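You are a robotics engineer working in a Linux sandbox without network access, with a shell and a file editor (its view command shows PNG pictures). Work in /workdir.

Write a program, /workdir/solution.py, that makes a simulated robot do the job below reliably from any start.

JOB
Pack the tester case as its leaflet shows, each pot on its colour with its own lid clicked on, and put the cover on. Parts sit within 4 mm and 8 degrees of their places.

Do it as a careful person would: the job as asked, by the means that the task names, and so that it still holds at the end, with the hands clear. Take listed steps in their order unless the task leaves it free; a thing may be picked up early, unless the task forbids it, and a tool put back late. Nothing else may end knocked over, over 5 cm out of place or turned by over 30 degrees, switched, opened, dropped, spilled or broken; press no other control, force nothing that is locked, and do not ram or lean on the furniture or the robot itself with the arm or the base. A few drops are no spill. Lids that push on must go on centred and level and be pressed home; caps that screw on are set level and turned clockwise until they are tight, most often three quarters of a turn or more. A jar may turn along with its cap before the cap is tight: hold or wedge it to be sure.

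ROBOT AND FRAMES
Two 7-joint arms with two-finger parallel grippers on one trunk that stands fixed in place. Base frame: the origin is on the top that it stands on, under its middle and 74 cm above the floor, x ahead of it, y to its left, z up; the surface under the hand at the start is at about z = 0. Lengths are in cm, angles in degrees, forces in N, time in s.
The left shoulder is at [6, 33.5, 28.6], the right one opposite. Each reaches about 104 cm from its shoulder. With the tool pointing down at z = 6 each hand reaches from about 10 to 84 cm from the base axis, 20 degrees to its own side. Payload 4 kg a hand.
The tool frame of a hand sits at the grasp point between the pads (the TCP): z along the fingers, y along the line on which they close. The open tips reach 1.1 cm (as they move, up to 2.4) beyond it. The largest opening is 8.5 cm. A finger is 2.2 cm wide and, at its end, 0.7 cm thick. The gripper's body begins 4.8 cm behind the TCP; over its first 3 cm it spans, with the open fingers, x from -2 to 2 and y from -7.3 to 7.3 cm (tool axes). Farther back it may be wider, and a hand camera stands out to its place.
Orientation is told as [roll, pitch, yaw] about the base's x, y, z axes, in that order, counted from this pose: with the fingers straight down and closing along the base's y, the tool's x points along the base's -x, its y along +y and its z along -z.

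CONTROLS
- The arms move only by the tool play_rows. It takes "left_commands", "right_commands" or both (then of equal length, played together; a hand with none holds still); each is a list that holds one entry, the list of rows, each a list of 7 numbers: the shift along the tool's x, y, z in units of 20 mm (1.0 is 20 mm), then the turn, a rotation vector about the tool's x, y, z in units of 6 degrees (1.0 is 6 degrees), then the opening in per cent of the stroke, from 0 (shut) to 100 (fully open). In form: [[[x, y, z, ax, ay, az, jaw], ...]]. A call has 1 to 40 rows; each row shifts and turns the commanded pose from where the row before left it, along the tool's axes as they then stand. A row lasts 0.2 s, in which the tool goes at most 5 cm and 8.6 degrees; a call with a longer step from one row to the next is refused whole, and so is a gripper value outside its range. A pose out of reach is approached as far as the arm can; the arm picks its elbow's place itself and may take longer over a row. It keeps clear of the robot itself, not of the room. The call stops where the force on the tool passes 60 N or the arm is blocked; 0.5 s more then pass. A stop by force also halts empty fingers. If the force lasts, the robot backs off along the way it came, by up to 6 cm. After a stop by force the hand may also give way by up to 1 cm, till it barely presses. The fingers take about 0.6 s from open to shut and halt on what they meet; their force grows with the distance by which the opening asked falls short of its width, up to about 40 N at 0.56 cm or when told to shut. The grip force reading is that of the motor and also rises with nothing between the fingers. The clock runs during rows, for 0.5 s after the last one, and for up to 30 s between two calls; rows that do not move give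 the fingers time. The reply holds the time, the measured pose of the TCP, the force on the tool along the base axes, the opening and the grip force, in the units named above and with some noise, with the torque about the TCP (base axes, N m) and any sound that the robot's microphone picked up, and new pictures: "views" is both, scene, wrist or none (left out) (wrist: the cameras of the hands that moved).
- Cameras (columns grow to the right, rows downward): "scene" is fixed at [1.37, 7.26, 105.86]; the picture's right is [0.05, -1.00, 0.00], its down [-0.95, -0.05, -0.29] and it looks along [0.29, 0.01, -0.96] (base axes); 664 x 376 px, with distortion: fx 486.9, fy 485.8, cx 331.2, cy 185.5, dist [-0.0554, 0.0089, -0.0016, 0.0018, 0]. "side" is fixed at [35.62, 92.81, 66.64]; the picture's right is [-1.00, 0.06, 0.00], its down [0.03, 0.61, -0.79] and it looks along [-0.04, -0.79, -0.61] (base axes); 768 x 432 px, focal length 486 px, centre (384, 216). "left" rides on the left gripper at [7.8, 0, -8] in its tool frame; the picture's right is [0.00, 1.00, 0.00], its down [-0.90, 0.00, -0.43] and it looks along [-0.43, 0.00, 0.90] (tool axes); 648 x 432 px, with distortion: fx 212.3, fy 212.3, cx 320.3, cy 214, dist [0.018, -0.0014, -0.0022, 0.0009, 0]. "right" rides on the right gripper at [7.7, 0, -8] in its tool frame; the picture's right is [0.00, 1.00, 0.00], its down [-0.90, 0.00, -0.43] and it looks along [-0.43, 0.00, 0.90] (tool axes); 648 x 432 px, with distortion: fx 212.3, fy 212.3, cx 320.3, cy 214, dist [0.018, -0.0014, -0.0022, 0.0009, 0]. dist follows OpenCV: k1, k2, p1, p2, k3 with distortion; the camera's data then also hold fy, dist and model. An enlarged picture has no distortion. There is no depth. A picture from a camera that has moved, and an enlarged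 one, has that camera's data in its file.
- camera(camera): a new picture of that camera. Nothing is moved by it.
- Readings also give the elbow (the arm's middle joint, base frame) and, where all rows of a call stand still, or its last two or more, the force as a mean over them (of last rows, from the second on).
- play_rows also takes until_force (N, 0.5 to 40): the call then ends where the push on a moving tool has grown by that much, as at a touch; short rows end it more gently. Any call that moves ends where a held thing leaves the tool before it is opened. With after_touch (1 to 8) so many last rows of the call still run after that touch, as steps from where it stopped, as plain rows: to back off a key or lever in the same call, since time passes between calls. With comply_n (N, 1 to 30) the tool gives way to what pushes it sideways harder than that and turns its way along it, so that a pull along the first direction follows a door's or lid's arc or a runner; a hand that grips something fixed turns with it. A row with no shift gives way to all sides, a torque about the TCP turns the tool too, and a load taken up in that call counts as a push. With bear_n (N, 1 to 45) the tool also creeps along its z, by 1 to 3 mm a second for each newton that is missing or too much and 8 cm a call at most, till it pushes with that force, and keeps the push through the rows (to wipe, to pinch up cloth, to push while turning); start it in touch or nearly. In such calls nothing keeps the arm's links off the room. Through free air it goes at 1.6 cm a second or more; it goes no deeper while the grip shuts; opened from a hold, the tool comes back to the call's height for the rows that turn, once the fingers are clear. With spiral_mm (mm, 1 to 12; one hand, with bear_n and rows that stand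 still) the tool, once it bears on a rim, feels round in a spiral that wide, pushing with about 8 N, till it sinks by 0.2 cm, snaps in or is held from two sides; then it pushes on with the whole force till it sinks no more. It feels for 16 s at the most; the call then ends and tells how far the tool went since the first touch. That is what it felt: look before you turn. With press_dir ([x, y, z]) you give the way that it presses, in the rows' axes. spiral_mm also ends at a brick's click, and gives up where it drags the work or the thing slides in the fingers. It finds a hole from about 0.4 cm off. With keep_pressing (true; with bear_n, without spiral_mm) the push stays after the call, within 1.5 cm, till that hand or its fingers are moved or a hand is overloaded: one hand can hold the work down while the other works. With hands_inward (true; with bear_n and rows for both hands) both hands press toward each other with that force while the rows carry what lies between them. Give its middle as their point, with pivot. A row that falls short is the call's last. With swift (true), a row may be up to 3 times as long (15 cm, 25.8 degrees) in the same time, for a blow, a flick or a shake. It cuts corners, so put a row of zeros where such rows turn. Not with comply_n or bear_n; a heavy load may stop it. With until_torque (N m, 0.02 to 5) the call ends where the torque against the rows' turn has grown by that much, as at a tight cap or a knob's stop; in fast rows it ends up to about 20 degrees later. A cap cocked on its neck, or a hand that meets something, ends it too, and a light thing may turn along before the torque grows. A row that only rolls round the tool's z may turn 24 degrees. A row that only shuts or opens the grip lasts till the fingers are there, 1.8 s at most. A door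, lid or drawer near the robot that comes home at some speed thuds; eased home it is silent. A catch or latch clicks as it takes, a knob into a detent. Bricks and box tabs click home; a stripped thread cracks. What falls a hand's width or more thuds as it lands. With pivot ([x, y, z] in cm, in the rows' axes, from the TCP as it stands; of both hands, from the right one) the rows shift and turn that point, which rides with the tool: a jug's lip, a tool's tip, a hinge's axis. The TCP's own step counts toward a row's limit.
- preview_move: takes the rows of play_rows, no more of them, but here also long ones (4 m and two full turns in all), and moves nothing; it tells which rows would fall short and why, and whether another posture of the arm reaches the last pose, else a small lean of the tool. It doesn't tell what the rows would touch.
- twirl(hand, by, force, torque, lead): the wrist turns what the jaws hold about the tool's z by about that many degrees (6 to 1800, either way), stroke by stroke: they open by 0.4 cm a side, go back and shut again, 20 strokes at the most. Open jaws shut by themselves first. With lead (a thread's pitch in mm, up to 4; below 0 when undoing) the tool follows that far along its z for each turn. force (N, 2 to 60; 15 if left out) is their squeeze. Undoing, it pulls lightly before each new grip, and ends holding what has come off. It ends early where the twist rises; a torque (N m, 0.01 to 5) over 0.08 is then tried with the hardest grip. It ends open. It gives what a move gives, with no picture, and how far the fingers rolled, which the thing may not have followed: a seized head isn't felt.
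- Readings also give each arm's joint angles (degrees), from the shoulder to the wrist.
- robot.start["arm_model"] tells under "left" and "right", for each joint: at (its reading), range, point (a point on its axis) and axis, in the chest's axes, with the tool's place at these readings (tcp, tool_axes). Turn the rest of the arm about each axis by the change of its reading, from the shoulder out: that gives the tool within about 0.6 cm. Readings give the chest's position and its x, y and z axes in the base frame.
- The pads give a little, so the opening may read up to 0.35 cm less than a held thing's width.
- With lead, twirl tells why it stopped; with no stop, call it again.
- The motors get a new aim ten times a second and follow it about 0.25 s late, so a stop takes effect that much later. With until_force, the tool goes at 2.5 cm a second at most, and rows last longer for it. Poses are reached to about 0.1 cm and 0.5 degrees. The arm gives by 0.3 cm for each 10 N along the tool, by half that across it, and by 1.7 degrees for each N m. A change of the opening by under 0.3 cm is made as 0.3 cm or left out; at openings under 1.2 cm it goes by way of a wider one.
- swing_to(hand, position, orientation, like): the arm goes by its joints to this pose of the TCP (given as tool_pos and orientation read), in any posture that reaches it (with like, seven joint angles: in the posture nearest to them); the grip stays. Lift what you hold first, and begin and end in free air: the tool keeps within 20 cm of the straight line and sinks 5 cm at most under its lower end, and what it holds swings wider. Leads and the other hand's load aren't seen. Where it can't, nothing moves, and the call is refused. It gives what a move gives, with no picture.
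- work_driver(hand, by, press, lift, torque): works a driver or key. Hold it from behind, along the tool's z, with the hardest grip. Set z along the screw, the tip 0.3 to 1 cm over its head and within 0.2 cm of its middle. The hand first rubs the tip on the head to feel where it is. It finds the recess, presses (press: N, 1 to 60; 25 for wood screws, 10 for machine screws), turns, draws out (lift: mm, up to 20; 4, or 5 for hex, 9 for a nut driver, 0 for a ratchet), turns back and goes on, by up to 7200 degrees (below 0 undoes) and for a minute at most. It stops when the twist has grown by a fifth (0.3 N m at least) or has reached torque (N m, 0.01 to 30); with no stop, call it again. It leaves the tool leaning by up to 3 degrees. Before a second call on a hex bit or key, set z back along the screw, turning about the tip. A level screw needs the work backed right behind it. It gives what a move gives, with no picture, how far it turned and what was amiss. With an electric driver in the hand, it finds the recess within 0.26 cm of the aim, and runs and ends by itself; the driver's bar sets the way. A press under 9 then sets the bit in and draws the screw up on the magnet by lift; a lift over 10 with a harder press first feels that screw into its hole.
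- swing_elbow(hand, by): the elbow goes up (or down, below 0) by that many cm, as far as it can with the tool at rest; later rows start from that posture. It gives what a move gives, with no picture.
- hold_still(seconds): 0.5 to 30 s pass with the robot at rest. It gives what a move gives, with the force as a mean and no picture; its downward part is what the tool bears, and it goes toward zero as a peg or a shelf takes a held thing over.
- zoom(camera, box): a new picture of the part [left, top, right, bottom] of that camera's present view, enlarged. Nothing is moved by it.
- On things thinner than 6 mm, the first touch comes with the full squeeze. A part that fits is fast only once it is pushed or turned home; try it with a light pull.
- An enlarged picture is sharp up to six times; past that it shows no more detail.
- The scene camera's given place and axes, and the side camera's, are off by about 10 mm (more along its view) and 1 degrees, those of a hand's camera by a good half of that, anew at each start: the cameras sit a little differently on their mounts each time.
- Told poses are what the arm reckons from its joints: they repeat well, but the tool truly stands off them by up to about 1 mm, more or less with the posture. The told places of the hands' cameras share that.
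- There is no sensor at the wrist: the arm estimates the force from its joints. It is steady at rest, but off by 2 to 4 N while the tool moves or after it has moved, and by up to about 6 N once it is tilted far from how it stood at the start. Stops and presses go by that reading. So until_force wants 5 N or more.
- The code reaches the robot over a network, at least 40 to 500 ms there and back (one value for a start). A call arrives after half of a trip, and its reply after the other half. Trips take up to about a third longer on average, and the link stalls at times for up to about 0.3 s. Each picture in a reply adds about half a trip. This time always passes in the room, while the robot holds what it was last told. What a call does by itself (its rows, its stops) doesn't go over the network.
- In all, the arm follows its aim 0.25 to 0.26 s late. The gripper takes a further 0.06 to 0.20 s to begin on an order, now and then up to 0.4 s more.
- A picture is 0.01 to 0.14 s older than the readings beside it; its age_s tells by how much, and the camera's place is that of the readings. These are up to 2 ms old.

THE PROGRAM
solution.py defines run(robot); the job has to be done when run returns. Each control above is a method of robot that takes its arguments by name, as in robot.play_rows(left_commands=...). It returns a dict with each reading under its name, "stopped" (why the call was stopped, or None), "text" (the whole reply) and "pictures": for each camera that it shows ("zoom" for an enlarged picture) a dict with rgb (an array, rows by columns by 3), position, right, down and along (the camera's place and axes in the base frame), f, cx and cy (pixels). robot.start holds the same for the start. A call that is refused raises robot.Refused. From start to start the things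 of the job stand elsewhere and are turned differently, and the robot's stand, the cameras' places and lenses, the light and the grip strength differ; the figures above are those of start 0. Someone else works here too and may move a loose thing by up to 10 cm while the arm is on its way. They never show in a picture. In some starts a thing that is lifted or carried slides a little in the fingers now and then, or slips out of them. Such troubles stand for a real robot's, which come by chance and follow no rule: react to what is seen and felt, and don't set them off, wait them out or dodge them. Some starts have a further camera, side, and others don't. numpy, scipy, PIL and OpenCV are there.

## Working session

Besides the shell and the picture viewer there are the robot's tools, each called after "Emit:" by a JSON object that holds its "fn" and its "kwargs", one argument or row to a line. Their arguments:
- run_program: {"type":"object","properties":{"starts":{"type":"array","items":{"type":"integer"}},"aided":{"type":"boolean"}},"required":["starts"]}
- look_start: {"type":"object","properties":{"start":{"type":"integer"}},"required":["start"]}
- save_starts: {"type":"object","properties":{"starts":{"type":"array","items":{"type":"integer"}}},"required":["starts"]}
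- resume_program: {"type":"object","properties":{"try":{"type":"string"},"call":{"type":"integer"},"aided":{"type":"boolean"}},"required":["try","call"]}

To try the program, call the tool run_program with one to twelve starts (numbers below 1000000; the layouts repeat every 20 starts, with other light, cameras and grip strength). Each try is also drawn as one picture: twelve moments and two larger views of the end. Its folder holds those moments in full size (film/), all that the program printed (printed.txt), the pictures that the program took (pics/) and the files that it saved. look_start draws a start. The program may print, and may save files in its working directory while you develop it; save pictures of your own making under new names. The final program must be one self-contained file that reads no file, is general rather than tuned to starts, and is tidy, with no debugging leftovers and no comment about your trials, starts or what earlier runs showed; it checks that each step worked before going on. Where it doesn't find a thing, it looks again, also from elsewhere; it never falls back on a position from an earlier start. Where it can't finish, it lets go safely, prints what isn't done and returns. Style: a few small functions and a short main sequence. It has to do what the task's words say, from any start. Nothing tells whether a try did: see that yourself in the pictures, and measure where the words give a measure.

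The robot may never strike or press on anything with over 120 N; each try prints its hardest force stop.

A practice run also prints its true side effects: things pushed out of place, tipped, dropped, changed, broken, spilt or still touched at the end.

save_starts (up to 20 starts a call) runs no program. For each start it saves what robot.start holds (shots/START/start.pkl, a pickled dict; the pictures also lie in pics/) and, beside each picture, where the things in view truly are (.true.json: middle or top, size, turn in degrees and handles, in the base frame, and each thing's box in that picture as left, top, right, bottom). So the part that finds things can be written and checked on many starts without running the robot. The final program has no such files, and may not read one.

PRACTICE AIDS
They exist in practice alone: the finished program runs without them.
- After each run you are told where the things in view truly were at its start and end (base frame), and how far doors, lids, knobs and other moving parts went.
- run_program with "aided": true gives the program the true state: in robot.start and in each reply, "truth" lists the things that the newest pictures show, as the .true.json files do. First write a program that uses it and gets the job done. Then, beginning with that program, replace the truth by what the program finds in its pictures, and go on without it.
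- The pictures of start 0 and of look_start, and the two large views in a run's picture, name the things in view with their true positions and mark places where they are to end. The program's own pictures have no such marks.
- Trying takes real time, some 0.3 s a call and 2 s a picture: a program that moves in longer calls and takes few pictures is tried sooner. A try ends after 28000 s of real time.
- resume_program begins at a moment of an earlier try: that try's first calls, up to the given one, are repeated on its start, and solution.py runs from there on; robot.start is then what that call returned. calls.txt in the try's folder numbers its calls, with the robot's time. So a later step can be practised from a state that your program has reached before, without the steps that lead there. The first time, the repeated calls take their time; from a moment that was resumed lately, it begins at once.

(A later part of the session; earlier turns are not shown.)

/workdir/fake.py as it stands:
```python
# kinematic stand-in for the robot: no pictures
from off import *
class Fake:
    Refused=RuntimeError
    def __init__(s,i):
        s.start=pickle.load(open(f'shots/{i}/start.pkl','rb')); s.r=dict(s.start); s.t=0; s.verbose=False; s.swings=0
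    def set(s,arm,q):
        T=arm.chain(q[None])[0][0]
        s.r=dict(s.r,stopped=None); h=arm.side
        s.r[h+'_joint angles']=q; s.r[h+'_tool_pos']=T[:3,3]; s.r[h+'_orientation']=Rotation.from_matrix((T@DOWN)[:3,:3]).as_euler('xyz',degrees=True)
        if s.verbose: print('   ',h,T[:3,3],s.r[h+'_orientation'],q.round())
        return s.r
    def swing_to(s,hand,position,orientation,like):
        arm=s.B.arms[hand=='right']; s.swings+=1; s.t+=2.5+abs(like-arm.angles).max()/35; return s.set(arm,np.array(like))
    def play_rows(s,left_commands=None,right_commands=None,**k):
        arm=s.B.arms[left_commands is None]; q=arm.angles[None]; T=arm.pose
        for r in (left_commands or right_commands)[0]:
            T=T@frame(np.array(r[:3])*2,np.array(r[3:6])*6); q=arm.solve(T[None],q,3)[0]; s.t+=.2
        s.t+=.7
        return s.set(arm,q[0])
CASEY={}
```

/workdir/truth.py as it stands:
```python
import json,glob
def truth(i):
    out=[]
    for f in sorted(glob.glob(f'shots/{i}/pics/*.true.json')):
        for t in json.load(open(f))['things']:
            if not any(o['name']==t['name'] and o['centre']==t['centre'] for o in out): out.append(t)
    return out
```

```bash
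cd /workdir; for s in 20 25; do echo == $s; grep -E "^PART|proud|check|pressed|TROUBLE|SLID|lost" runs/013_start$s/log.txt | cut -c1-210 | tail -62; done
```

```text
== 20
   proud 0.03 hold [   0.23    0.03    2.11 -109.25 -142.92   -1.1 ] [ 0.97 63.15  0.59] case [31.62 15.2   0.07  0.    0.    0.03] [ 0.86 50.89  1.  ]
   check blue pot 1.44 0.96 [  1.44   2.8    3.92   0.1   -0.67 120.32] [1.4 2.8 3.9] [ 0.83 51.9   1.  ]
PART purple pot 0 [  14.39  -13.77    2.04   -0.     -0.   -168.91]
   proud 0.04 hold [  -0.22   -0.04    2.11 -155.07   90.37   -1.22] [ 0.89 70.81  0.53] case [31.67 15.25  0.06  0.    0.   -0.13] [ 0.77 30.4   1.  ]
   check purple pot 1.41 0.89 [   1.38   -2.61    3.96    0.33   -1.72 -163.6 ] [ 1.4 -2.6  3.9] [ 0.81 37.65  1.  ]
PART red lid 0 [ 33.23 -22.06   1.5    0.     0.    61.09]
   proud 0.16 hold [   0.28    0.07    2.39 -138.37 -106.23    9.24] [ 0.94 81.85  0.95] case [31.6  15.2   0.04  0.    0.   -0.28] [ 0.83 17.38  1.  ]
   pressed 0.0 -0.19 1
PART orange lid 0 [ 42.61 -25.4    1.69  -1.08   0.27 -18.84]
TROUBLE the fingers did not close on it
PART orange lid 1 None
   lost roller
   lost yellow lid
   proud 0.23 hold [  0.08  -0.01   2.16 109.19 139.74   0.88] [ 0.93 86.11  0.81] case [31.76 15.21  0.05  0.    0.   -0.35] [ 0.84 25.16  1.  ]
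   pressed 0.02 -0.15 1
PART yellow lid 0 None
   proud 0.18 hold [  0.11   0.02   2.1  179.76   0.52   2.66] [ 0.88 84.55  0.97] case [31.83 15.27  0.08  0.    0.   -0.19] [ 0.76 34.21  1.  ]
   pressed -0.01 -0.17 1
PART green lid 0 [ 44.61 -10.67   1.55  -0.    -0.   -98.39]
   proud 0.23 hold [  0.04  -0.02   2.17 108.87 142.49   4.03] [ 0.85 88.11  0.9 ] case [31.85 15.27  0.09  0.    0.   -0.09] [ 0.77 29.62  1.  ]
   pressed -0.0 -0.16 1
PART blue lid 0 [49.67 17.34  1.5   0.    0.   22.39]
   proud 0.22 hold [  0.07   0.04   2.17 155.48 -89.45   3.27] [ 0.93 83.07  0.99] case [31.67 15.25  0.07  0.    0.    0.09] [ 0.83 38.19  1.  ]
   pressed -0.03 -0.22 1
PART purple lid 0 [ 48.89 -21.65   1.55   0.     0.   108.79]
   proud 0.12 hold [  0.02   0.01   2.15 108.1  140.67   1.38] [ 0.84 82.96  0.96] case [31.86 15.34  0.11  0.    0.   -0.02] [ 0.72 33.82  1.  ]
   pressed -0.03 -0.19 1
PART roller 0 [51.56  9.9   3.46 -0.57  0.4  55.06]
TROUBLE it cannot be made out in the fingers
PART roller 1 None
   proud 0.06 hold [  0.1   -0.07   2.19 155.75  89.93  -0.24] [ 0.92 62.11  0.17] case [31.72 15.35  0.1   0.    0.    0.18] [ 0.83 13.3   1.  ]
   check roller 1.44 0.94 [ 6.76 -8.35  4.4   0.44  0.25 59.42] [ 6.8 -8.3  4.4] [ 0.76 26.09  1.  ]
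PART roller 0 [  44.96    1.8     3.45   -0.     -0.   -175.58]
   proud -0.0 hold [  -0.05   -0.07    2.2  -155.68   89.69   -0.08] [ 0.89 64.69 -0.09] case [31.74 15.36  0.12  0.    0.   -0.35] [ 0.76 24.09  1.  ]
   check roller 1.38 0.96 [  1.37  -8.31   4.37   0.34  -0.4  149.85] [ 1.4 -8.3  4.4] [ 0.83 24.98  1.  ]
PART swatch book 0 [ 44.98  46.06   1.61   0.     0.   143.65]
   proud 0.46 hold [  -0.03   -0.03    2.3  -179.55    0.07    0.27] [  0.98 248.71   0.8 ] case [31.76 15.29  0.1   0.    0.    0.42] [ 0.77 28.34  1.  ]
   proud 0.46 hold [   0.03   -0.06    2.33 -179.52    0.03    0.14] [  0.99 248.91   0.8 ] case [31.75 15.33  0.1   0.    0.    0.37] [ 0.79 30.09  1.  ]
   proud 0.45 hold [   0.02   -0.08    2.35 -179.49   -0.03    0.19] [  0.98 248.84   0.79] case [31.76 15.31  0.09  0.    0.    0.36] [ 0.79 30.06  1.  ]
   proud 0.43 hold [   0.02   -0.07    2.34 -179.4     0.02    0.35] [  0.98 248.7    0.79] case [31.75 15.32  0.1   0.    0.    0.34] [ 0.78 30.08  1.  ]
TROUBLE it does not go in
   proud 0.04 hold [  -0.06   -0.04    2.36 -179.68   -0.04   -0.02] [  0.95 251.38   0.79] case [31.75 15.32  0.1   0.    0.    0.34] [ 0.78 30.08  1.  ]
PART swatch book 1 None
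   proud -0.04 hold [   0.08    0.11    2.27   -0.52 -178.99   -0.37] [  0.99 237.52   0.91] case [31.71 15.3   0.1   0.    0.   -0.03] [ 0.75 31.73  1.  ]
   check swatch book 1.84 0.98 [-3.56  0.05  3.92  0.06  0.29 89.94] [-3.63  0.    4.  ] [ 0.78 27.46  1.  ]
PART brush 0 [ 45.65  26.34   2.41 -18.46   9.64 -90.9 ]
   proud -0.05 hold [  0.54   0.08   2.34 178.12   0.32 -16.19] [ 0.95 59.61  0.45] case [31.75 15.31  0.07  0.    0.   -0.15] [ 0.81 11.58  1.  ]
   check brush 1.36 0.68 [ -7.71   5.54   3.67   0.99   0.15 -89.38] [-7.73  5.5   3.9 ] [ 0.79 18.19  1.  ]
PART brush 1 [ 24.09  20.85   3.7    0.99   0.15 -89.55]
   proud 0.03 hold [  -0.06    0.11    4.73   -0.09 -179.86    0.25] [  0.87 107.48   0.29] case [31.79 15.28  0.02  0.    0.   -0.17] [ 0.79 18.19  1.  ]
PART brush 2 [ 24.09  21.09   3.65   4.43  -4.8  -89.16]
   proud -0.01 hold [ -0.83   0.1    4.88   0.09 168.21   0.16] [  0.85 110.66   0.34] case [31.79 15.28  0.02  0.    0.   -0.17] [ 0.79 18.19  1.  ]
PART brush 3 [ 24.09  21.09   3.65   4.43  -4.8  -89.16]
   proud 0.06 hold [   0.01    0.1     4.74   -0.27 -179.57    0.4 ] [  0.89 109.94   0.3 ] case [31.79 15.28  0.02  0.    0.   -0.17] [ 0.79 18.19  1.  ]
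PART brush 4 [ 24.09  21.09   3.65   4.43  -4.8  -89.16]
   proud -0.01 hold [ -0.85   0.13   4.94   0.01 168.06  -0.37] [  0.82 112.     0.36] case [31.79 15.28  0.02  0.    0.   -0.17] [ 0.79 18.19  1.  ]
PART brush 5 [ 24.09  21.09   3.65   4.43  -4.8  -89.16]
   proud 0.07 hold [ -0.79   0.14   4.81   0.3  168.09  -0.86] [  0.86 109.89   0.34] case [31.79 15.28  0.02  0.    0.   -0.17] [ 0.79 18.19  1.  ]
PART brush 6 [ 24.09  21.09   3.65   4.43  -4.8  -89.16]
   proud 0.03 hold [ -0.84   0.1    4.82   0.01 168.17   0.09] [  0.83 110.3    0.36] case [31.79 15.28  0.02  0.    0.   -0.17] [ 0.79 18.19  1.  ]
PART brush 7 [ 24.09  21.09   3.65   4.43  -4.8  -89.16]
   proud -0.0 hold [ -0.8    0.06   4.83   0.02 168.28   0.07] [  0.85 109.88   0.35] case [31.79 15.28  0.02  0.    0.   -0.17] [ 0.79 18.19  1.  ]
== 25
   pressed 0.08 -0.14 1
PART orange lid 0 [  46.92  -25.17    1.64    0.47   -0.7  -134.66]
TROUBLE the fingers did not close on it
PART orange lid 1 None
   proud 0.81 hold [   0.06    0.06    2.15 -127.61  126.18   -3.38] [ 0.94 89.52  0.99] case [31.66 15.41  0.04  0.    0.   -0.25] [ 0.79 23.81  1.  ]
   proud 0.79 hold [   0.07    0.05    2.14  128.64 -124.99   -0.7 ] [ 0.92 88.43  0.98] case [31.67 15.43  0.05  0.    0.   -0.21] [ 0.81 26.52  1.  ]
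   proud 0.85 hold [   0.07    0.04    2.12  126.3  -122.89   -6.21] [ 0.93 85.9   0.98] case [31.67 15.43  0.01  0.    0.   -0.29] [ 0.8 22.5  1. ]
   proud 0.8 hold [   0.11    0.09    2.2   125.26 -121.62   -8.22] [ 0.9  85.39  0.96] case [31.65 15.4   0.01  0.    0.   -0.23] [ 0.82 21.06  1.  ]
TROUBLE it does not go in
   proud 0.2 hold [   0.12    0.11    2.05  124.25 -120.64   -8.81] [ 0.85 84.29  0.98] case [31.65 15.4   0.01  0.    0.   -0.23] [ 0.82 21.06  1.  ]
PART orange lid 2 None
   proud 0.25 hold [  0.25   0.01   2.09  23.88 177.08   1.88] [ 0.93 84.07  0.98] case [31.71 15.26  0.04  0.    0.   -0.12] [ 0.81 32.25  1.  ]
   pressed 0.04 -0.18 1
PART yellow lid 0 [ 50.9   -5.28   1.58  -0.    -0.   -91.81]
   proud 0.97 hold [   0.08   -0.04    1.95  127.89 -125.64   -1.26] [ 0.93 82.7   1.  ] case [31.76 15.25  0.05  0.    0.   -0.05] [ 0.76 35.48  1.  ]
   proud 0.81 hold [  -0.06   -0.03    2.17  125.81 -126.39   -1.17] [ 0.89 82.78  1.  ] case [31.75 15.26  0.03  0.    0.   -0.17] [ 0.75 34.28  1.  ]
   proud 0.16 hold [  -0.03   -0.05    2.16  126.35 -126.9    -0.42] [ 0.9  83.1   0.99] case [31.74 15.24  0.03  0.    0.   -0.1 ] [ 0.75 34.17  1.  ]
   pressed 0.03 -0.18 1
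PART green lid 0 [ 38.46 -21.12   1.51   0.     0.    58.7 ]
   proud 0.3 hold [ -0.03   0.04   2.15 173.57  46.57   4.03] [ 0.92 86.88  0.99] case [31.79 15.45 -0.03  0.    0.   -0.19] [ 0.79 32.96  1.  ]
   pressed 0.1 -0.1 1
PART blue lid 0 [ 42.91  -3.     1.53   0.     0.   166.09]
   proud 0.19 hold [  0.21   0.06   2.24 142.26 108.85   0.92] [ 0.94 87.39  0.98] case [31.71 15.37  0.04  0.    0.   -0.14] [ 0.84 40.12  1.  ]
   pressed 0.0 -0.16 1
PART purple lid 0 [ 44.7  -12.34   1.55   0.     0.    66.32]
   proud 0.19 hold [   0.03    0.1     2.04 -172.26   46.7    -5.44] [ 0.92 85.01  0.98] case [31.85 15.48  0.1   0.    0.   -0.14] [ 0.79 35.25  1.  ]
   pressed -0.05 -0.21 1
PART roller 0 [  46.33   16.71    3.47   -0.     -0.   -160.92]
   proud 0.05 hold [   0.04    0.1     2.22   89.37 -155.69   -0.12] [ 0.95 72.78  0.42] case [31.87 15.46  0.03  0.    0.   -0.1 ] [ 0.82 25.29  1.  ]
   check roller 1.41 0.96 [   6.8    -8.26    4.51    0.13    1.12 -119.5 ] [ 6.8 -8.3  4.4] [ 0.82 28.49  1.  ]
PART roller 0 [  45.2     2.97    3.42   -0.     -0.   -168.  ]
   proud -0.01 hold [   0.19    0.07    2.16  142.61 -109.41    0.05] [ 0.94 66.85  0.43] case [31.87 15.44  0.07  0.    0.   -0.01] [ 0.8  29.36  1.  ]
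   check roller 1.42 0.96 [  1.39  -8.26   4.43   0.12  -1.3  164.98] [ 1.4 -8.3  4.4] [ 0.84 24.18  1.  ]
PART swatch book 0 [ 47.16  53.98   1.59  -0.26   0.45 -94.2 ]
TROUBLE the fingers did not close on it
PART swatch book 1 None
TROUBLE the fingers did not close on it
PART swatch book 2 None
   proud 0.1 hold [  -0.79    0.02    2.75   -0.24 -168.1     0.54] [  0.99 193.37   0.89] case [31.93 15.4   0.09  0.    0.   -0.14] [ 0.84 24.18  1.  ]
PART swatch book 3 [ 47.12  50.21   1.69  -0.1    0.27 -94.82]
   proud 0.41 hold [  0.15   0.03   2.33   0.21 179.99  -0.31] [  0.99 244.69   0.89] case [31.77 15.28  0.1   0.    0.   -0.14] [ 0.83 33.27  1.  ]
   proud -0.03 hold [   0.15    0.03    2.3    -0.17 -179.98    0.3 ] [  0.99 244.63   0.89] case [31.77 15.29  0.1   0.    0.   -0.14] [ 0.82 30.57  1.  ]
   check swatch book 1.83 0.98 [-3.62 -0.03  3.98 -0.3   0.49 90.21] [-3.63  0.    4.  ] [ 0.8  27.36  1.  ]
PART brush 0 [ 45.71  26.85   1.62   6.03  -4.3  -87.08]
   proud 0.21 hold [   0.71    0.07    2.16 -179.1     0.56   17.26] [ 0.94 56.77  0.64] case [31.75 15.31  0.05  0.    0.    0.04] [ 0.89 13.52  1.  ]
   check brush 1.52 0.89 [ -7.75   5.5    3.83  -0.14  -0.52 -91.04] [-7.73  5.5   3.9 ] [ 0.89 19.02  1.  ]
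PART brush 0 [52.14  4.14  1.91 17.32 19.25 79.6 ]
   proud 0.01 hold [   0.      0.09    4.72 -179.57    0.2    -0.45] [  0.76 109.13   0.25] case [31.78 15.29  0.08  0.    0.    0.03] [ 0.89 19.02  1.  ]
PART brush 1 [52.14  4.14  1.91 17.32 19.25 79.6 ]
   proud -0.03 hold [   0.07    0.11    4.74 -179.9     0.16    0.05] [  0.7  109.71   0.25] case [31.78 15.29  0.08  0.    0.    0.03] [ 0.89 19.02  1.  ]
PART brush 2 [52.14  4.14  1.91 17.32 19.25 79.6 ]
   proud -0.01 hold [   0.      0.13    4.7  -179.88    0.09   -0.28] [  0.73 108.95   0.23] case [31.78 15.29  0.08  0.    0.    0.03] [ 0.89 19.02  1.  ]
PART brush 3 [52.14  4.14  1.91 17.32 19.25 79.6 ]
   proud -0.05 hold [ -0.01   0.11   4.75 179.99   0.02   0.21] [  0.77 108.91   0.24] case [31.78 15.29  0.08  0.    0.    0.03] [ 0.89 19.02  1.  ]
PART brush 4 [52.14  4.14  1.91 17.32 19.25 79.6 ]
   proud -0.04 hold [  0.04   0.1    4.79 179.94  -0.17   0.03] [  0.74 110.6    0.25] case [31.78 15.29  0.08  0.    0.    0.03] [ 0.89 19.02  1.  ]
PART brush 5 [52.14  4.14  1.91 17.32 19.25 79.6 ]
   proud -0.02 hold [  -0.09    0.13    4.77 -179.81    0.14   -0.8 ] [  0.81 107.54   0.23] case [31.78 15.29  0.08  0.    0.    0.03] [ 0.89 19.02  1.  ]
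PART brush 6 [52.14  4.14  1.91 17.32 19.25 79.6 ]
   proud -0.0 hold [   0.04    0.1     4.79    0.14 -179.92   -0.07] [  0.73 114.67   0.25] case [31.78 15.29  0.08  0.    0.    0.03] [ 0.89 19.02  1.  ]
PART brush 7 [52.14  4.14  1.91 17.32 19.25 79.6 ]
   proud -0.01 hold [ -0.1    0.08   4.7    0.14 179.84   0.04] [  0.8  112.29   0.27] case [31.78 15.29  0.08  0.    0.    0.03] [ 0.89 19.02  1.  ]
```

View /workdir/runs/013_start22/film.png

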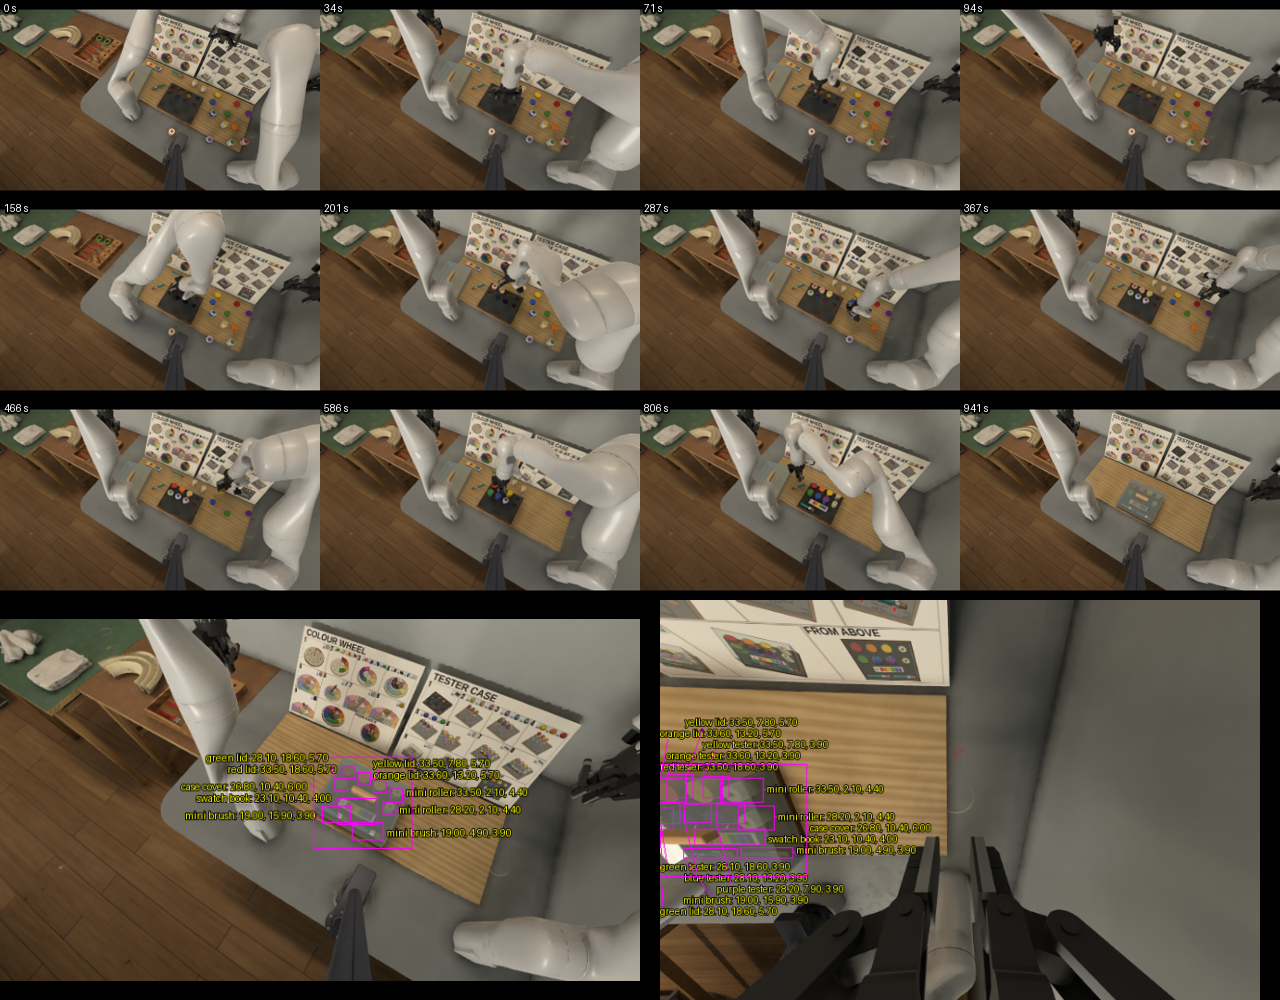

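```bash
cd /workdir && grep -vE "look [0-9]" runs/013_start21/log.txt | sed -n '/^PART red pot 0/,$p' | cut -c1-190 | head -150
```

```text
PART red pot 0 [ 24.78 -26.42   2.04   0.     0.   -66.32]
  [53] 138.3 swing l n=0  [32.4, 7.65, 20.83] [-3.0, 3.9, -155.8] F [1.3, 0.3, -1.5] gap 8.53  
  [54] 142.2 swing l n=0  [24.77, -26.42, 13.35] [-0.1, 0.0, -126.2] F [1.1, 2.0, -1.3] gap 8.53  
  [55] 143.4 play_ l n=2  [24.79, -26.41, 13.23] [-0.1, 0.0, -126.2] F [0.2, 2.7, -2.0] gap 6.63  
  view 21 red pot f=425
   found red pot 1.12 [ 25.1  -26.34   2.04] tilt 0.0 moved 0.34 TRUE-err [-0.2  -0.24 -0.86] tilt 0/0
  [57] 149.4 play_ l n=2  [25.1, -26.35, 13.21] [0.1, -0.1, -120.9] F [0.5, 2.5, -1.5] gap 5.05  
  [58] 153.7 play_ l n=7 {'until_force': 8} [25.07, -26.3, 4.16] [0.1, -0.1, -120.9] F [0.6, 0.9, -1.2] gap 5.05  
  [59] 155.0 play_ l n=1  [25.11, -26.38, 4.23] [0.1, -0.1, -120.9] F [0.3, 1.9, -0.4] gap 3.53  
  [60] 156.9 play_ l n=6  [25.08, -26.37, 27.25] [0.1, -0.1, -120.9] F [0.8, 0.2, -0.8] gap 3.53  
  [61] 170.7 swing l n=0  [38.59, 23.57, 28.01] [0.2, -0.1, 44.8] F [-0.3, -0.9, -0.9] gap 3.53  
  [62] 172.4 play_ l n=5  [38.49, 23.64, 11.93] [0.2, -0.1, 44.8] F [-0.3, 1.3, -0.5] gap 3.53  
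  view 22 red pot f=212
  view 23 red pot f=738
   sight SLID [ 0.19 -0.02 -0.95] [ 0. -0. -1.] [ 0.98 62.65  0.68] TRUE-err [0.06 0.05 0.09] tilt 1/0
TROUBLE the fingers have no room there
  [65] 176.2 swing l n=0  [39.41, 33.28, 11.0] [0.5, 0.5, 30.0] F [0.7, -0.1, -2.8] gap 3.53  
  [66] 177.4 play_ l n=2  [39.51, 33.29, 11.12] [0.0, 0.5, 29.5] F [1.4, 0.5, -2.8] gap 3.53  
  view 24 red pot f=212
  view 25 red pot f=671
   sight  [-0.04  0.03  0.09] [-0.  0. -0.] [ 0.96 62.77  0.68] TRUE-err [0.14 0.08 0.1 ] tilt 0/1
  [69] 181.0 play_ l n=5 {'until_force': 8} [39.37, 33.33, 6.39] [0.5, 0.0, 30.0] F [1.1, 1.5, -1.1] gap 3.53  
  view 26 red pot f=212
  view 27 red pot f=677
   sight  [ 0.    0.01 -0.07] [-0. -0.  0.] [ 0.98 62.78  0.67] TRUE-err [0.1  0.04 0.03] tilt 1/0
  [72] 185.3 play_ l n=14 {'until_force': 6} [39.45, 33.23, 4.29] [0.1, 0.6, 29.7] F [0.1, 1.9, -1.8] gap 3.53 stopped in row 14 (left hand): the force on the tool changed by as much as was 
   proud 0.14 hold [  0.19  -0.     1.26  91.33 154.73   0.71] [ 0.98 62.78  0.67] case [31.79 15.32  0.05  0.    0.   -0.04] [  0.89 106.73   0.98]
  [73] 186.4 play_ l n=1  [39.45, 33.23, 4.28] [0.1, 0.6, 29.7] F [0.1, 2.2, -2.3] gap 4.03  
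  [74] 187.9 play_ l n=4  [39.43, 33.26, 13.3] [0.0, 0.5, 29.7] F [1.2, 2.4, -0.9] gap 4.03  
PART red pot 1 None
  [75] 196.0 swing l n=0  [37.25, 33.14, 19.38] [-0.2, -0.2, -180.0] F [-0.1, -0.6, -1.0] gap 4.03  
  [76] 197.6 play_ l n=2  [37.21, 33.15, 19.4] [0.2, -0.1, -179.9] F [-0.6, 1.3, -0.6] gap 8.53  
  view 28 red pot f=212
  view 29 red pot f=417
   found red pot 1.41 [39.15 33.05  2.89] tilt 0.0 moved 0.21 TRUE-err [ 0.05  0.05 -0.01] tilt 0/0
  [79] 207.0 swing l n=0  [39.12, 33.06, 14.0] [-0.1, 0.1, 170.6] F [-0.3, 1.3, -1.5] gap 8.53  
  [80] 208.1 play_ l n=2  [39.13, 33.02, 14.03] [0.1, -0.3, 170.2] F [-0.3, 1.4, -1.8] gap 6.63  
  view 30 red pot f=521
   found red pot 1.4 [39.13 33.04  2.96] tilt 0.0 moved 0.07 TRUE-err [0.03 0.04 0.06] tilt 0/0
  [82] 210.8 play_ l n=2  [39.19, 33.07, 14.16] [-0.1, 0.0, 163.9] F [0.1, 2.0, -1.6] gap 5.05  
  [83] 215.2 play_ l n=8 {'until_force': 8} [39.14, 33.04, 5.14] [0.1, 0.1, 163.6] F [-0.4, 0.6, 0.8] gap 5.05  
  [84] 217.0 play_ l n=1  [39.11, 33.04, 5.13] [0.1, 0.1, 163.6] F [-0.4, 0.3, 1.1] gap 3.56  
  [85] 218.3 play_ l n=3  [39.09, 32.97, 12.0] [0.1, 0.1, 163.6] F [2.3, 1.1, -1.7] gap 3.56  
  [86] 224.4 swing l n=0  [38.62, 23.54, 11.94] [0.2, 0.4, 44.9] F [1.0, 2.1, -0.8] gap 3.56  
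  [87] 225.5 play_ l n=2  [38.59, 23.5, 12.01] [0.0, -0.1, 44.9] F [0.2, 1.6, -1.1] gap 3.56  
  view 31 red pot f=212
  view 32 red pot f=734
   sight  [-0.19 -0.03 -0.03] [-0. -1.  0.] [ 0.98 66.86  0.71] TRUE-err [0.15 0.1  0.08] tilt 1/0
  [90] 228.8 play_ l n=4 {'until_force': 8} [38.45, 23.5, 8.28] [-0.3, 0.5, 44.5] F [0.5, -0.2, -1.6] gap 3.56  
  view 33 red pot f=212
  view 34 red pot f=734
   sight  [ 0.03 -0.03 -0.01] [0. 0. 0.] [ 0.97 66.02  0.71] TRUE-err [0.1  0.14 0.05] tilt 0/0
  [93] 233.3 play_ l n=14 {'until_force': 6} [38.45, 23.47, 6.13] [0.1, 0.3, 45.0] F [1.4, 2.7, -0.5] gap 3.56 stopped in row 14 (left hand): the force on the tool changed by as much as was 
   proud 0.04 hold [ -0.15  -0.07   2.13  68.86 165.73   0.2 ] [ 0.97 66.02  0.71] case [31.8  15.34  0.06  0.    0.   -0.04] [ 0.87 90.1   0.98]
  [94] 234.4 play_ l n=1  [38.45, 23.47, 6.12] [0.1, 0.3, 45.0] F [1.7, 2.8, -0.9] gap 4.03  
  [95] 235.9 play_ l n=4  [38.47, 23.47, 15.18] [0.1, 0.3, 45.0] F [1.9, 1.4, -1.2] gap 4.03  
  view 35 red pot f=327
   check red pot 1.46 0.9 [ 6.73  8.11  4.08 -0.18  0.69 90.12] [6.8 8.2 3.9] [ 0.89 94.48  0.96]
PART orange pot 0 [  9.99  -7.62   2.06  -0.    -0.   -90.2 ]
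  [97] 247.3 swing l n=0  [9.97, -7.56, 13.39] [-0.1, 0.0, 164.5] F [1.6, 1.2, -0.6] gap 4.03  
  [98] 248.4 play_ l n=2  [10.0, -7.63, 13.21] [-0.1, 0.0, 165.1] F [0.5, 2.0, -0.6] gap 6.63  
  view 36 orange pot f=492
   found orange pot 1.46 [ 9.93 -7.65  2.04] tilt 0.0 moved 0.08 TRUE-err [0.03 0.05 0.04] tilt 0/0
  [100] 252.0 play_ l n=2  [9.92, -7.7, 13.24] [-0.1, 0.0, 168.6] F [-0.2, 1.8, -0.7] gap 5.05  
  [101] 256.3 play_ l n=8 {'until_force': 8} [10.0, -7.67, 4.16] [0.3, 0.0, 168.9] F [1.7, 0.7, -0.1] gap 5.05  
  [102] 258.1 play_ l n=1  [9.99, -7.67, 4.19] [0.3, 0.0, 168.9] F [1.6, 0.6, 0.1] gap 3.53  
  [103] 259.5 play_ l n=3  [9.97, -7.64, 11.9] [0.4, 0.0, 168.9] F [1.8, 0.8, -2.4] gap 3.53  
  [104] 268.7 swing l n=0  [38.54, 18.03, 11.94] [0.4, 0.0, 60.2] F [0.4, 1.8, -0.7] gap 3.53  
  [105] 270.1 play_ l n=2  [38.53, 18.03, 11.93] [0.4, 0.0, 60.2] F [0.4, 1.7, -0.7] gap 3.53  
  view 37 orange pot f=212
  view 38 orange pot f=734
   sight  [-0.1  -0.04 -0.08] [-0. -0. -0.] [ 0.98 65.89  0.65] TRUE-err [0.05 0.05 0.05] tilt 1/0
  [108] 273.4 play_ l n=4 {'until_force': 8} [38.48, 18.11, 8.28] [-0.2, 0.4, 60.2] F [1.8, 1.4, -0.9] gap 3.53  
  view 39 orange pot f=212
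  view 40 orange pot f=734
   sight  [-0.02 -0.02  0.01] [ 0.  0. -0.] [ 0.95 64.81  0.65] TRUE-err [0.04 0.11 0.09] tilt 0/1
  [111] 278.0 play_ l n=15 {'until_force': 6} [38.44, 18.02, 6.09] [-0.2, 0.4, 60.1] F [1.4, 1.3, 0.4] gap 3.53 stopped in row 15 (left hand): the force on the tool changed by as much as was
   proud 0.06 hold [ -0.18  -0.08   2.09 142.41 109.54   0.39] [ 0.95 64.81  0.65] case [31.8  15.35  0.05  0.    0.   -0.01] [ 0.92 87.73  0.98]
  [112] 279.1 play_ l n=1  [38.44, 18.02, 6.09] [-0.2, 0.4, 60.2] F [1.5, 1.2, 0.0] gap 4.03  
  [113] 280.6 play_ l n=4  [38.47, 18.07, 15.15] [-0.3, 0.4, 60.1] F [1.3, 0.5, -1.5] gap 4.03  
  view 41 orange pot f=340
   check orange pot 1.4 0.9 [  6.73   2.67   4.08   0.78   2.01 165.24] [6.8 2.8 3.9] [ 0.9  83.21  1.  ]
PART yellow pot 0 [  31.71  -24.31    1.98   -0.     -0.   -121.8 ]
  [115] 289.6 swing l n=0  [30.81, -23.69, 13.64] [0.1, 14.8, 148.2] F [0.4, 1.1, -0.4] gap 4.03  
  [116] 290.8 play_ l n=2  [30.74, -23.75, 13.2] [-0.3, 15.1, 148.1] F [1.3, 1.2, 1.3] gap 6.63  
  view 42 yellow pot f=444
   found yellow pot 1.13 [ 31.34 -23.86   2.03] tilt 0.0 moved 0.58 TRUE-err [-0.06  0.24 -0.87] tilt 0/0
  [118] 294.5 play_ l n=2  [30.48, -23.24, 13.28] [0.2, 15.2, 143.1] F [0.8, 1.3, 2.1] gap 5.05  
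  [119] 298.8 play_ l n=7 {'until_force': 8} [31.08, -23.65, 4.36] [0.0, 14.7, 143.1] F [2.5, 0.3, 0.1] gap 5.05  
  [120] 300.6 play_ l n=1  [31.08, -23.64, 4.4] [-0.1, 14.7, 143.0] F [2.5, 0.6, 0.4] gap 3.56  
  [121] 302.2 play_ l n=4  [31.04, -23.57, 15.64] [0.0, 14.7, 143.0] F [2.8, 3.0, 0.5] gap 3.56  
  [122] 308.3 swing l n=0  [38.76, 12.43, 15.7] [-0.2, 14.8, -60.4] F [0.7, 0.6, -1.7] gap 3.56  
  [123] 309.4 play_ l n=2  [38.79, 12.5, 12.11] [-0.2, 14.8, -59.9] F [0.3, -0.1, -1.4] gap 3.56  
  view 43 yellow pot f=212
  view 44 yellow pot f=816
   sight SLID [-0.73 -0.03 -0.66] [  5. -19.  -1.] [ 0.69 56.57  0.62] TRUE-err [ 0.54 -0.87 -0.41] tilt 19/0
TROUBLE the fingers have no room there
  [126] 312.9 play_ l n=2  [38.74, 12.43, 15.75] [-0.2, 14.8, -59.9] F [0.7, 1.7, -2.8] gap 3.56  
  [127] 318.3 play_ l n=8 {'until_force': 8} [38.68, 12.36, 5.79] [-0.1, 14.5, -59.9] F [-0.5, 1.4, -0.8] gap 3.56 stopped in row 8 (left hand): the force on the tool changed by as much as w
  [128] 319.9 play_ l n=1  [38.75, 12.42, 5.77] [-0.1, 14.6, -59.9] F [-1.3, 1.7, -0.8] gap 4.03  
  [129] 321.4 play_ l n=4  [39.14, 11.82, 14.7] [-0.1, 14.5, -59.9] F [0.9, -0.1, -1.0] gap 4.03  
PART yellow pot 1 None
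  [130] 327.6 swing l n=0  [36.9, 11.86, 19.38] [0.1, -0.1, 180.0] F [0.2, 1.1, -1.6] gap 4.03  
  [131] 328.8 play_ l n=2  [36.89, 11.86, 19.38] [0.1, -0.1, -180.0] F [0.2, 1.0, -1.8] gap 8.53  
  view 45 yellow pot f=212
  view 46 yellow pot f=417
   found yellow pot 1.39 [38.48 12.71  4.  ] tilt 2.0 moved 0.95 TRUE-err [-0.02  0.01  0.1 ] tilt 2/0
  [134] 337.4 swing l n=0  [34.83, 12.72, 15.59] [0.1, -0.1, 180.0] F [2.5, 0.3, 1.1] gap 8.53  
  [135] 338.5 play_ l n=2  [34.82, 12.72, 15.55] [0.0, -0.1, -180.0] F [1.9, 0.3, 0.9] gap 8.53  
  view 47 yellow pot f=408
   check yellow pot 1.45 0.95 [  6.83  -2.65   3.99   0.04   0.   -76.83] [ 6.8 -2.6  3.9] [ 0.91 63.52  1.  ]
PART green pot 0 [ 21.81  -3.51   2.86   1.51   0.1  131.48]
  [137] 342.1 swing l n=0  [21.85, -3.58, 14.0] [-0.4, -1.1, 176.7] F [1.1, 0.1, -0.2] gap 8.53  
  [138] 343.2 play_ l n=2  [21.96, -3.5, 14.02] [-0.4, -1.1, 176.3] F [0.8, -0.4, 0.2] gap 6.6  
  view 48 green pot f=572
   found green lid 1.12 [21.21 -3.38  2.32] tilt 22.0  TRUE-err [-21.99  25.02   1.12] tilt 22/18
  view 49 green pot f=212
TROUBLE it is no longer there
  [141] 347.2 play_ l n=1  [21.96, -3.5, 14.01] [-0.4, -1.1, 176.3] F [0.8, -0.5, 0.1] gap 7.13  
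PART green pot 1 None
  [142] 352.5 swing l n=0  [30.61, 35.42, 21.99] [1.3, -0.4, 178.3] F [0.4, -0.8, -0.6] gap 7.07  
  [143] 356.1 swing l n=0  [39.26, 75.16, 29.99] [0.0, 0.1, 179.8] F [0.4, -0.7, -1.5] gap 7.07  
  [144] 357.2 play_ l n=2  [39.28, 75.12, 30.0] [0.0, 0.1, -179.7] F [0.2, -0.8, -1.2] gap 7.13  
  [145] 361.9 swing r n=0  [19.72, 3.15, 18.14] [19.9, 0.2, -179.9] F [2.9, 0.2, -0.8] gap 8.53  
  [146] 363.1 play_ r n=2  [19.87, 3.19, 18.19] [20.1, -0.3, -179.9] F [2.0, -1.7, -1.2] gap 8.53  
  view 50 green pot f=212
  view 51 green pot f=318
  [149] 370.9 swing r n=0  [18.97, 4.51, 17.52] [0.2, 20.0, 110.3] F [2.8, 0.1, -2.5] gap 8.53  
  [150] 372.0 play_ r n=2  [18.91, 4.54, 17.46] [-0.3, 20.0, 109.6] F [2.8, -0.2, -2.2] gap 8.53  
  view 52 green pot f=212
  view 53 green pot f=270
  [153] 382.2 swing r n=0  [39.58, 7.13, 26.62] [20.2, -0.1, -179.9] F [0.1, -1.0, 0.7] gap 8.53  
  [154] 383.3 play_ r n=2  [39.66, 7.17, 26.62] [19.9, 0.3, -179.9] F [0.7, -0.7, 0.6] gap 8.53  
  view 54 green pot f=212
  view 55 green pot f=327
   found green pot 1.33 [21.92 -3.29  2.93] tilt 1.0 moved 0.25 TRUE-err [0.02 0.11 0.03] tilt 1/0
TROUBLE the right hand cannot get there
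  [157] 391.2 play_ r n=1  [39.66, 7.16, 26.63] [19.9, 0.3, -180.0] F [0.6, -0.7, 0.7] gap 8.53  
PART green pot 2 [ 21.92  -3.29   2.93   1.19  -0.09 134.43]
TROUBLE the right hand cannot get there
  [158] 392.6 play_ r n=1  [39.66, 7.16, 26.63] [19.9, 0.3, -179.9] F [0.7, -0.7, 0.6] gap 8.53  
PART green pot 3 [ 21.92  -3.29   2.93   1.19  -0.09 134.43]
TROUBLE the right hand cannot get there
  [159] 394.3 play_ r n=1  [39.66, 7.16, 26.63] [19.9, 0.3, -179.9] F [0.7, -0.7, 0.7] gap 8.53  
PART green pot 4 [ 21.92  -3.29   2.93   1.19  -0.09 134.43]
TROUBLE the right hand cannot get there
  [160] 395.8 play_ r n=1  [39.66, 7.16, 26.63] [19.9, 0.3, -180.0] F [0.7, -0.7, 0.7] gap 8.53  
PART green pot 5 [ 21.92  -3.29   2.93   1.19  -0.09 134.43]
TROUBLE the right hand cannot get there
  [161] 397.4 play_ r n=1  [39.66, 7.16, 26.63] [19.9, 0.3, -179.9] F [0.7, -0.7, 0.7] gap 8.53  
```

```bash
cd /workdir && cat t_replay.py off.py | head -120; cat t_held.py | head -60
```

```text
from fake import *
import time,sys
from mont import mont
def restore(v,i):
    F=Fake(i%20); B=F.B=Bench(F); b=v.rec['belief']; B.case.pose=b['case']; B.board.pose=B.room.pose=b['board']
    for a in B.arms:
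        if a.side==v.side: a.pose=v.rec['pose']; a.gap=v.rec['gap']; B.busy=a
    for p,(pose,h,last) in zip(B.parts,b['parts']):
        p.pose=pose; p.last=last
        if h: p.pass_to(B.case if h=='case' else B.arms[h=='right'])
    return B
def V(d,n): return load('runs/%s/view%03d.pkl'%(d,n))
def part(B,n): return [p for p in B.parts if p.name==n][0]
def show(v,B,s=1,extra=()):
    im=img(v,s)
    for t in [B.case]+B.known(): draw(im,v,t,B.things(),s)
    for t in extra: draw(im,v,t,[t],s,(255,0,255))
    return im
def survey_views(d):
    vs=[]; 
    for f in sorted(glob.glob('runs/%s/view*.pkl'%d)):
        r=pickle.load(open(f,'rb'))
        if r['tag']!='start': nxt=f; break
        vs.append(f)
    vs=[load(f) for f in vs]
    out=[]
    for a,b in zip(vs,vs[1:]):
        if a.f<220<b.f and norm(a.told-b.told)<3 and norm(a.rec['pose']-b.rec['pose'])<.1: out+=[a,b]
    return out,load(nxt)
import pickle,glob,types,os
from core import *
np.set_printoptions(precision=2, suppress=True, linewidth=200)
import core; core.log=lambda *a:None
def P6(p): return None if p is None else np.r_[p[:3, 3], turn_of(p)]
def load(f, mount=None):
    r=pickle.load(open(f,'rb')); r['rgb']=cv2.imdecode(r['rgb'],1)
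    arm=types.SimpleNamespace(gains=r['gains'],mount=r['mount'] if mount is None else mount[r['side']],gap=r['gap'],pose=r['pose'])
    v=View(r,arm); v.rec=r; v.file=f; v.tag=r['tag']; v.side=r['side']; return v
def views(d,tag=None,side=None,mount=None):
    out=[]
    for f in sorted(glob.glob(d+'/view*.pkl')):
        r=pickle.load(open(f,'rb')); t=r['tag'] if isinstance(r['tag'],str) else r['tag'][0]
        if (tag is None or t in tag.split()) and side in (None,r['side']): out.append(load(f,mount))
    return out
def img(v,s=1): 
    im=np.uint8(np.clip(v.rgb[...,::-1]*255,0,255))
    return cv2.resize(im,None,fx=s,fy=s,interpolation=cv2.INTER_CUBIC) if s!=1 else im.copy()
def draw(im,v,thing,others=(),s=1,col=(0,255,0)):
    used=thing.shape.outline(carry(inv(thing.pose),v.eye[None]))[0]
    p=carry(thing.pose,thing.shape.edges[used]); p=p[v.shows(p,thing,list(others) or [thing])]
    for q in (v.project(p)+.5)*s-.5: cv2.circle(im,(int(q[0]*16),int(q[1]*16)),8,col,-1,cv2.LINE_AA,4)
    return im
NEW=sorted(glob.glob('runs/010_start*'))
DIRS=['runs/008_start0']+['runs/009_start%d'%i for i in (1,4,6,8,11,15,18)]
MOUNTS=pickle.load(open('tmp/mounts.pkl','rb')) if os.path.exists('tmp/mounts.pkl') else {}
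def resid(v,t,others=None,s=1.5,gain=15,reach=.12):
    l,n,f,_=v.match(t,others or [t],reach); n=n/norm(n,axis=1,keepdims=True); p=v.project(l); r=((f-p)*n).sum(-1)
    im=img(v,s)
    for a,b,c in zip(p,n,r):
        a=(a+.5)*s-.5
        if abs(c)<8: cv2.line(im,tuple(np.int32(a*16)),tuple(np.int32((a+b*c*gain)*16)),(0,255,255),1,cv2.LINE_AA,4)
        cv2.circle(im,tuple(np.int32(a*16)),20,(0,0,255) if abs(c)>=8 else (0,255,0),-1,cv2.LINE_AA,4)
    return im
from truth import truth
def closeups(word):
    for d in NEW:
        T=truth(int(d.split('start')[1]))
        for f in sorted(glob.glob(d+'/view*.pkl')):
            tag=pickle.load(open(f,'rb'))['tag']
            if tag[0]=='close' and word in tag[1]:
                t=[t for t in T if t['centre']==tag[2]]
                if t: yield load(f,MOUNTS[d]),t[0]
def tpose(t): return frame(t['centre'],[0,0,t['yaw']+180*('swatch' in t['name'])])
def dims(make,x0,word,free=np.diag([.3,.3,.1,.1,.1,1]),step=.05,rounds=3,sel=lambda t:t['tilt']<1):
    """fits the shape's dimensions by coordinate search on the robust edge cost"""
    from scipy.spatial import cKDTree
    D=[(v,tpose(t)) for v,t in closeups(word) if sel(t)]; x=np.array(x0,float)
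    for r in range(rounds):
        shape=make(*x); H=np.eye(len(x))*1e-3; g=np.zeros(len(x)); S=[];M=[];Q=[]
        alts=[make(*(x+step*e)) for e in np.eye(len(x))]
        for v,p in D:
            th=Thing('',shape,p); S.append(fit(th,[v],[th],free,.3)); Q.append(P6(inv(p)@th.pose)); l,n,f,_=v.match(th,[th],.12); n=n/norm(n,axis=1,keepdims=True)
            k=cKDTree(shape.edges).query(l)[1]; px=v.project(carry(th.pose,l)); res=((px-f)*n).sum(-1); J=[]
            for a in alts:
                d=(a.quadmid-shape.quadmid)[shape.edge_ids[k]]
                J.append(((v.project(carry(th.pose,l+d))-px)*n).sum(-1)/step)
            P=np.array([((v.project(carry(nudge(th.pose,.01*e),l))-px)*n).sum(-1)/.01 for e in free]); J=np.array(J); w=1/(1+(res/1.)**2)**2
            A=P*w@P.T+np.eye(len(free))*3; Bm=J*w@P.T
            H+=J*w@J.T-Bm@np.linalg.solve(A,Bm.T); g+=J*w@res; M.append(np.median(abs(res)))
        x-=np.linalg.solve(H+np.eye(len(x))*5,g); print(word,x.round(3).tolist(),'support',np.mean(S).round(2),np.min(S).round(2),'px',np.mean(M).round(2),np.mean(Q,0),np.std(Q,0))
    return x
from t_replay import *
import re
def held_sets(dirs,word):
    """groups of (views, bench, arm, part) with the part in hand"""
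    for d in dirs:
        i=int(d.split('start')[1]); fs=sorted(glob.glob('runs/%s/view*.pkl'%d)); recs=[pickle.load(open(f,'rb')) for f in fs]
        first=None
        for k,r in enumerate(recs):
            if r['tag']=='start': continue
            h=[j for j,(p,hh,l) in enumerate(r['belief']['parts']) if hh in('left','right')]
            if not h: first=None; continue
            if word not in r['tag']: continue
            if first is None: first=inv(r['pose'])@r['belief']['parts'][h[0]][0]; n=0
            if r['f']>215:
                vs=[load(fs[k-1]),load(fs[k])]; B=restore(vs[1],i); n+=1
                yield d,k,n,vs,B,B.busy,B.parts[h[0]],first
D12=['012_start%d'%i for i in (0,3,7,19)]+['011_start0','011_start3']
```

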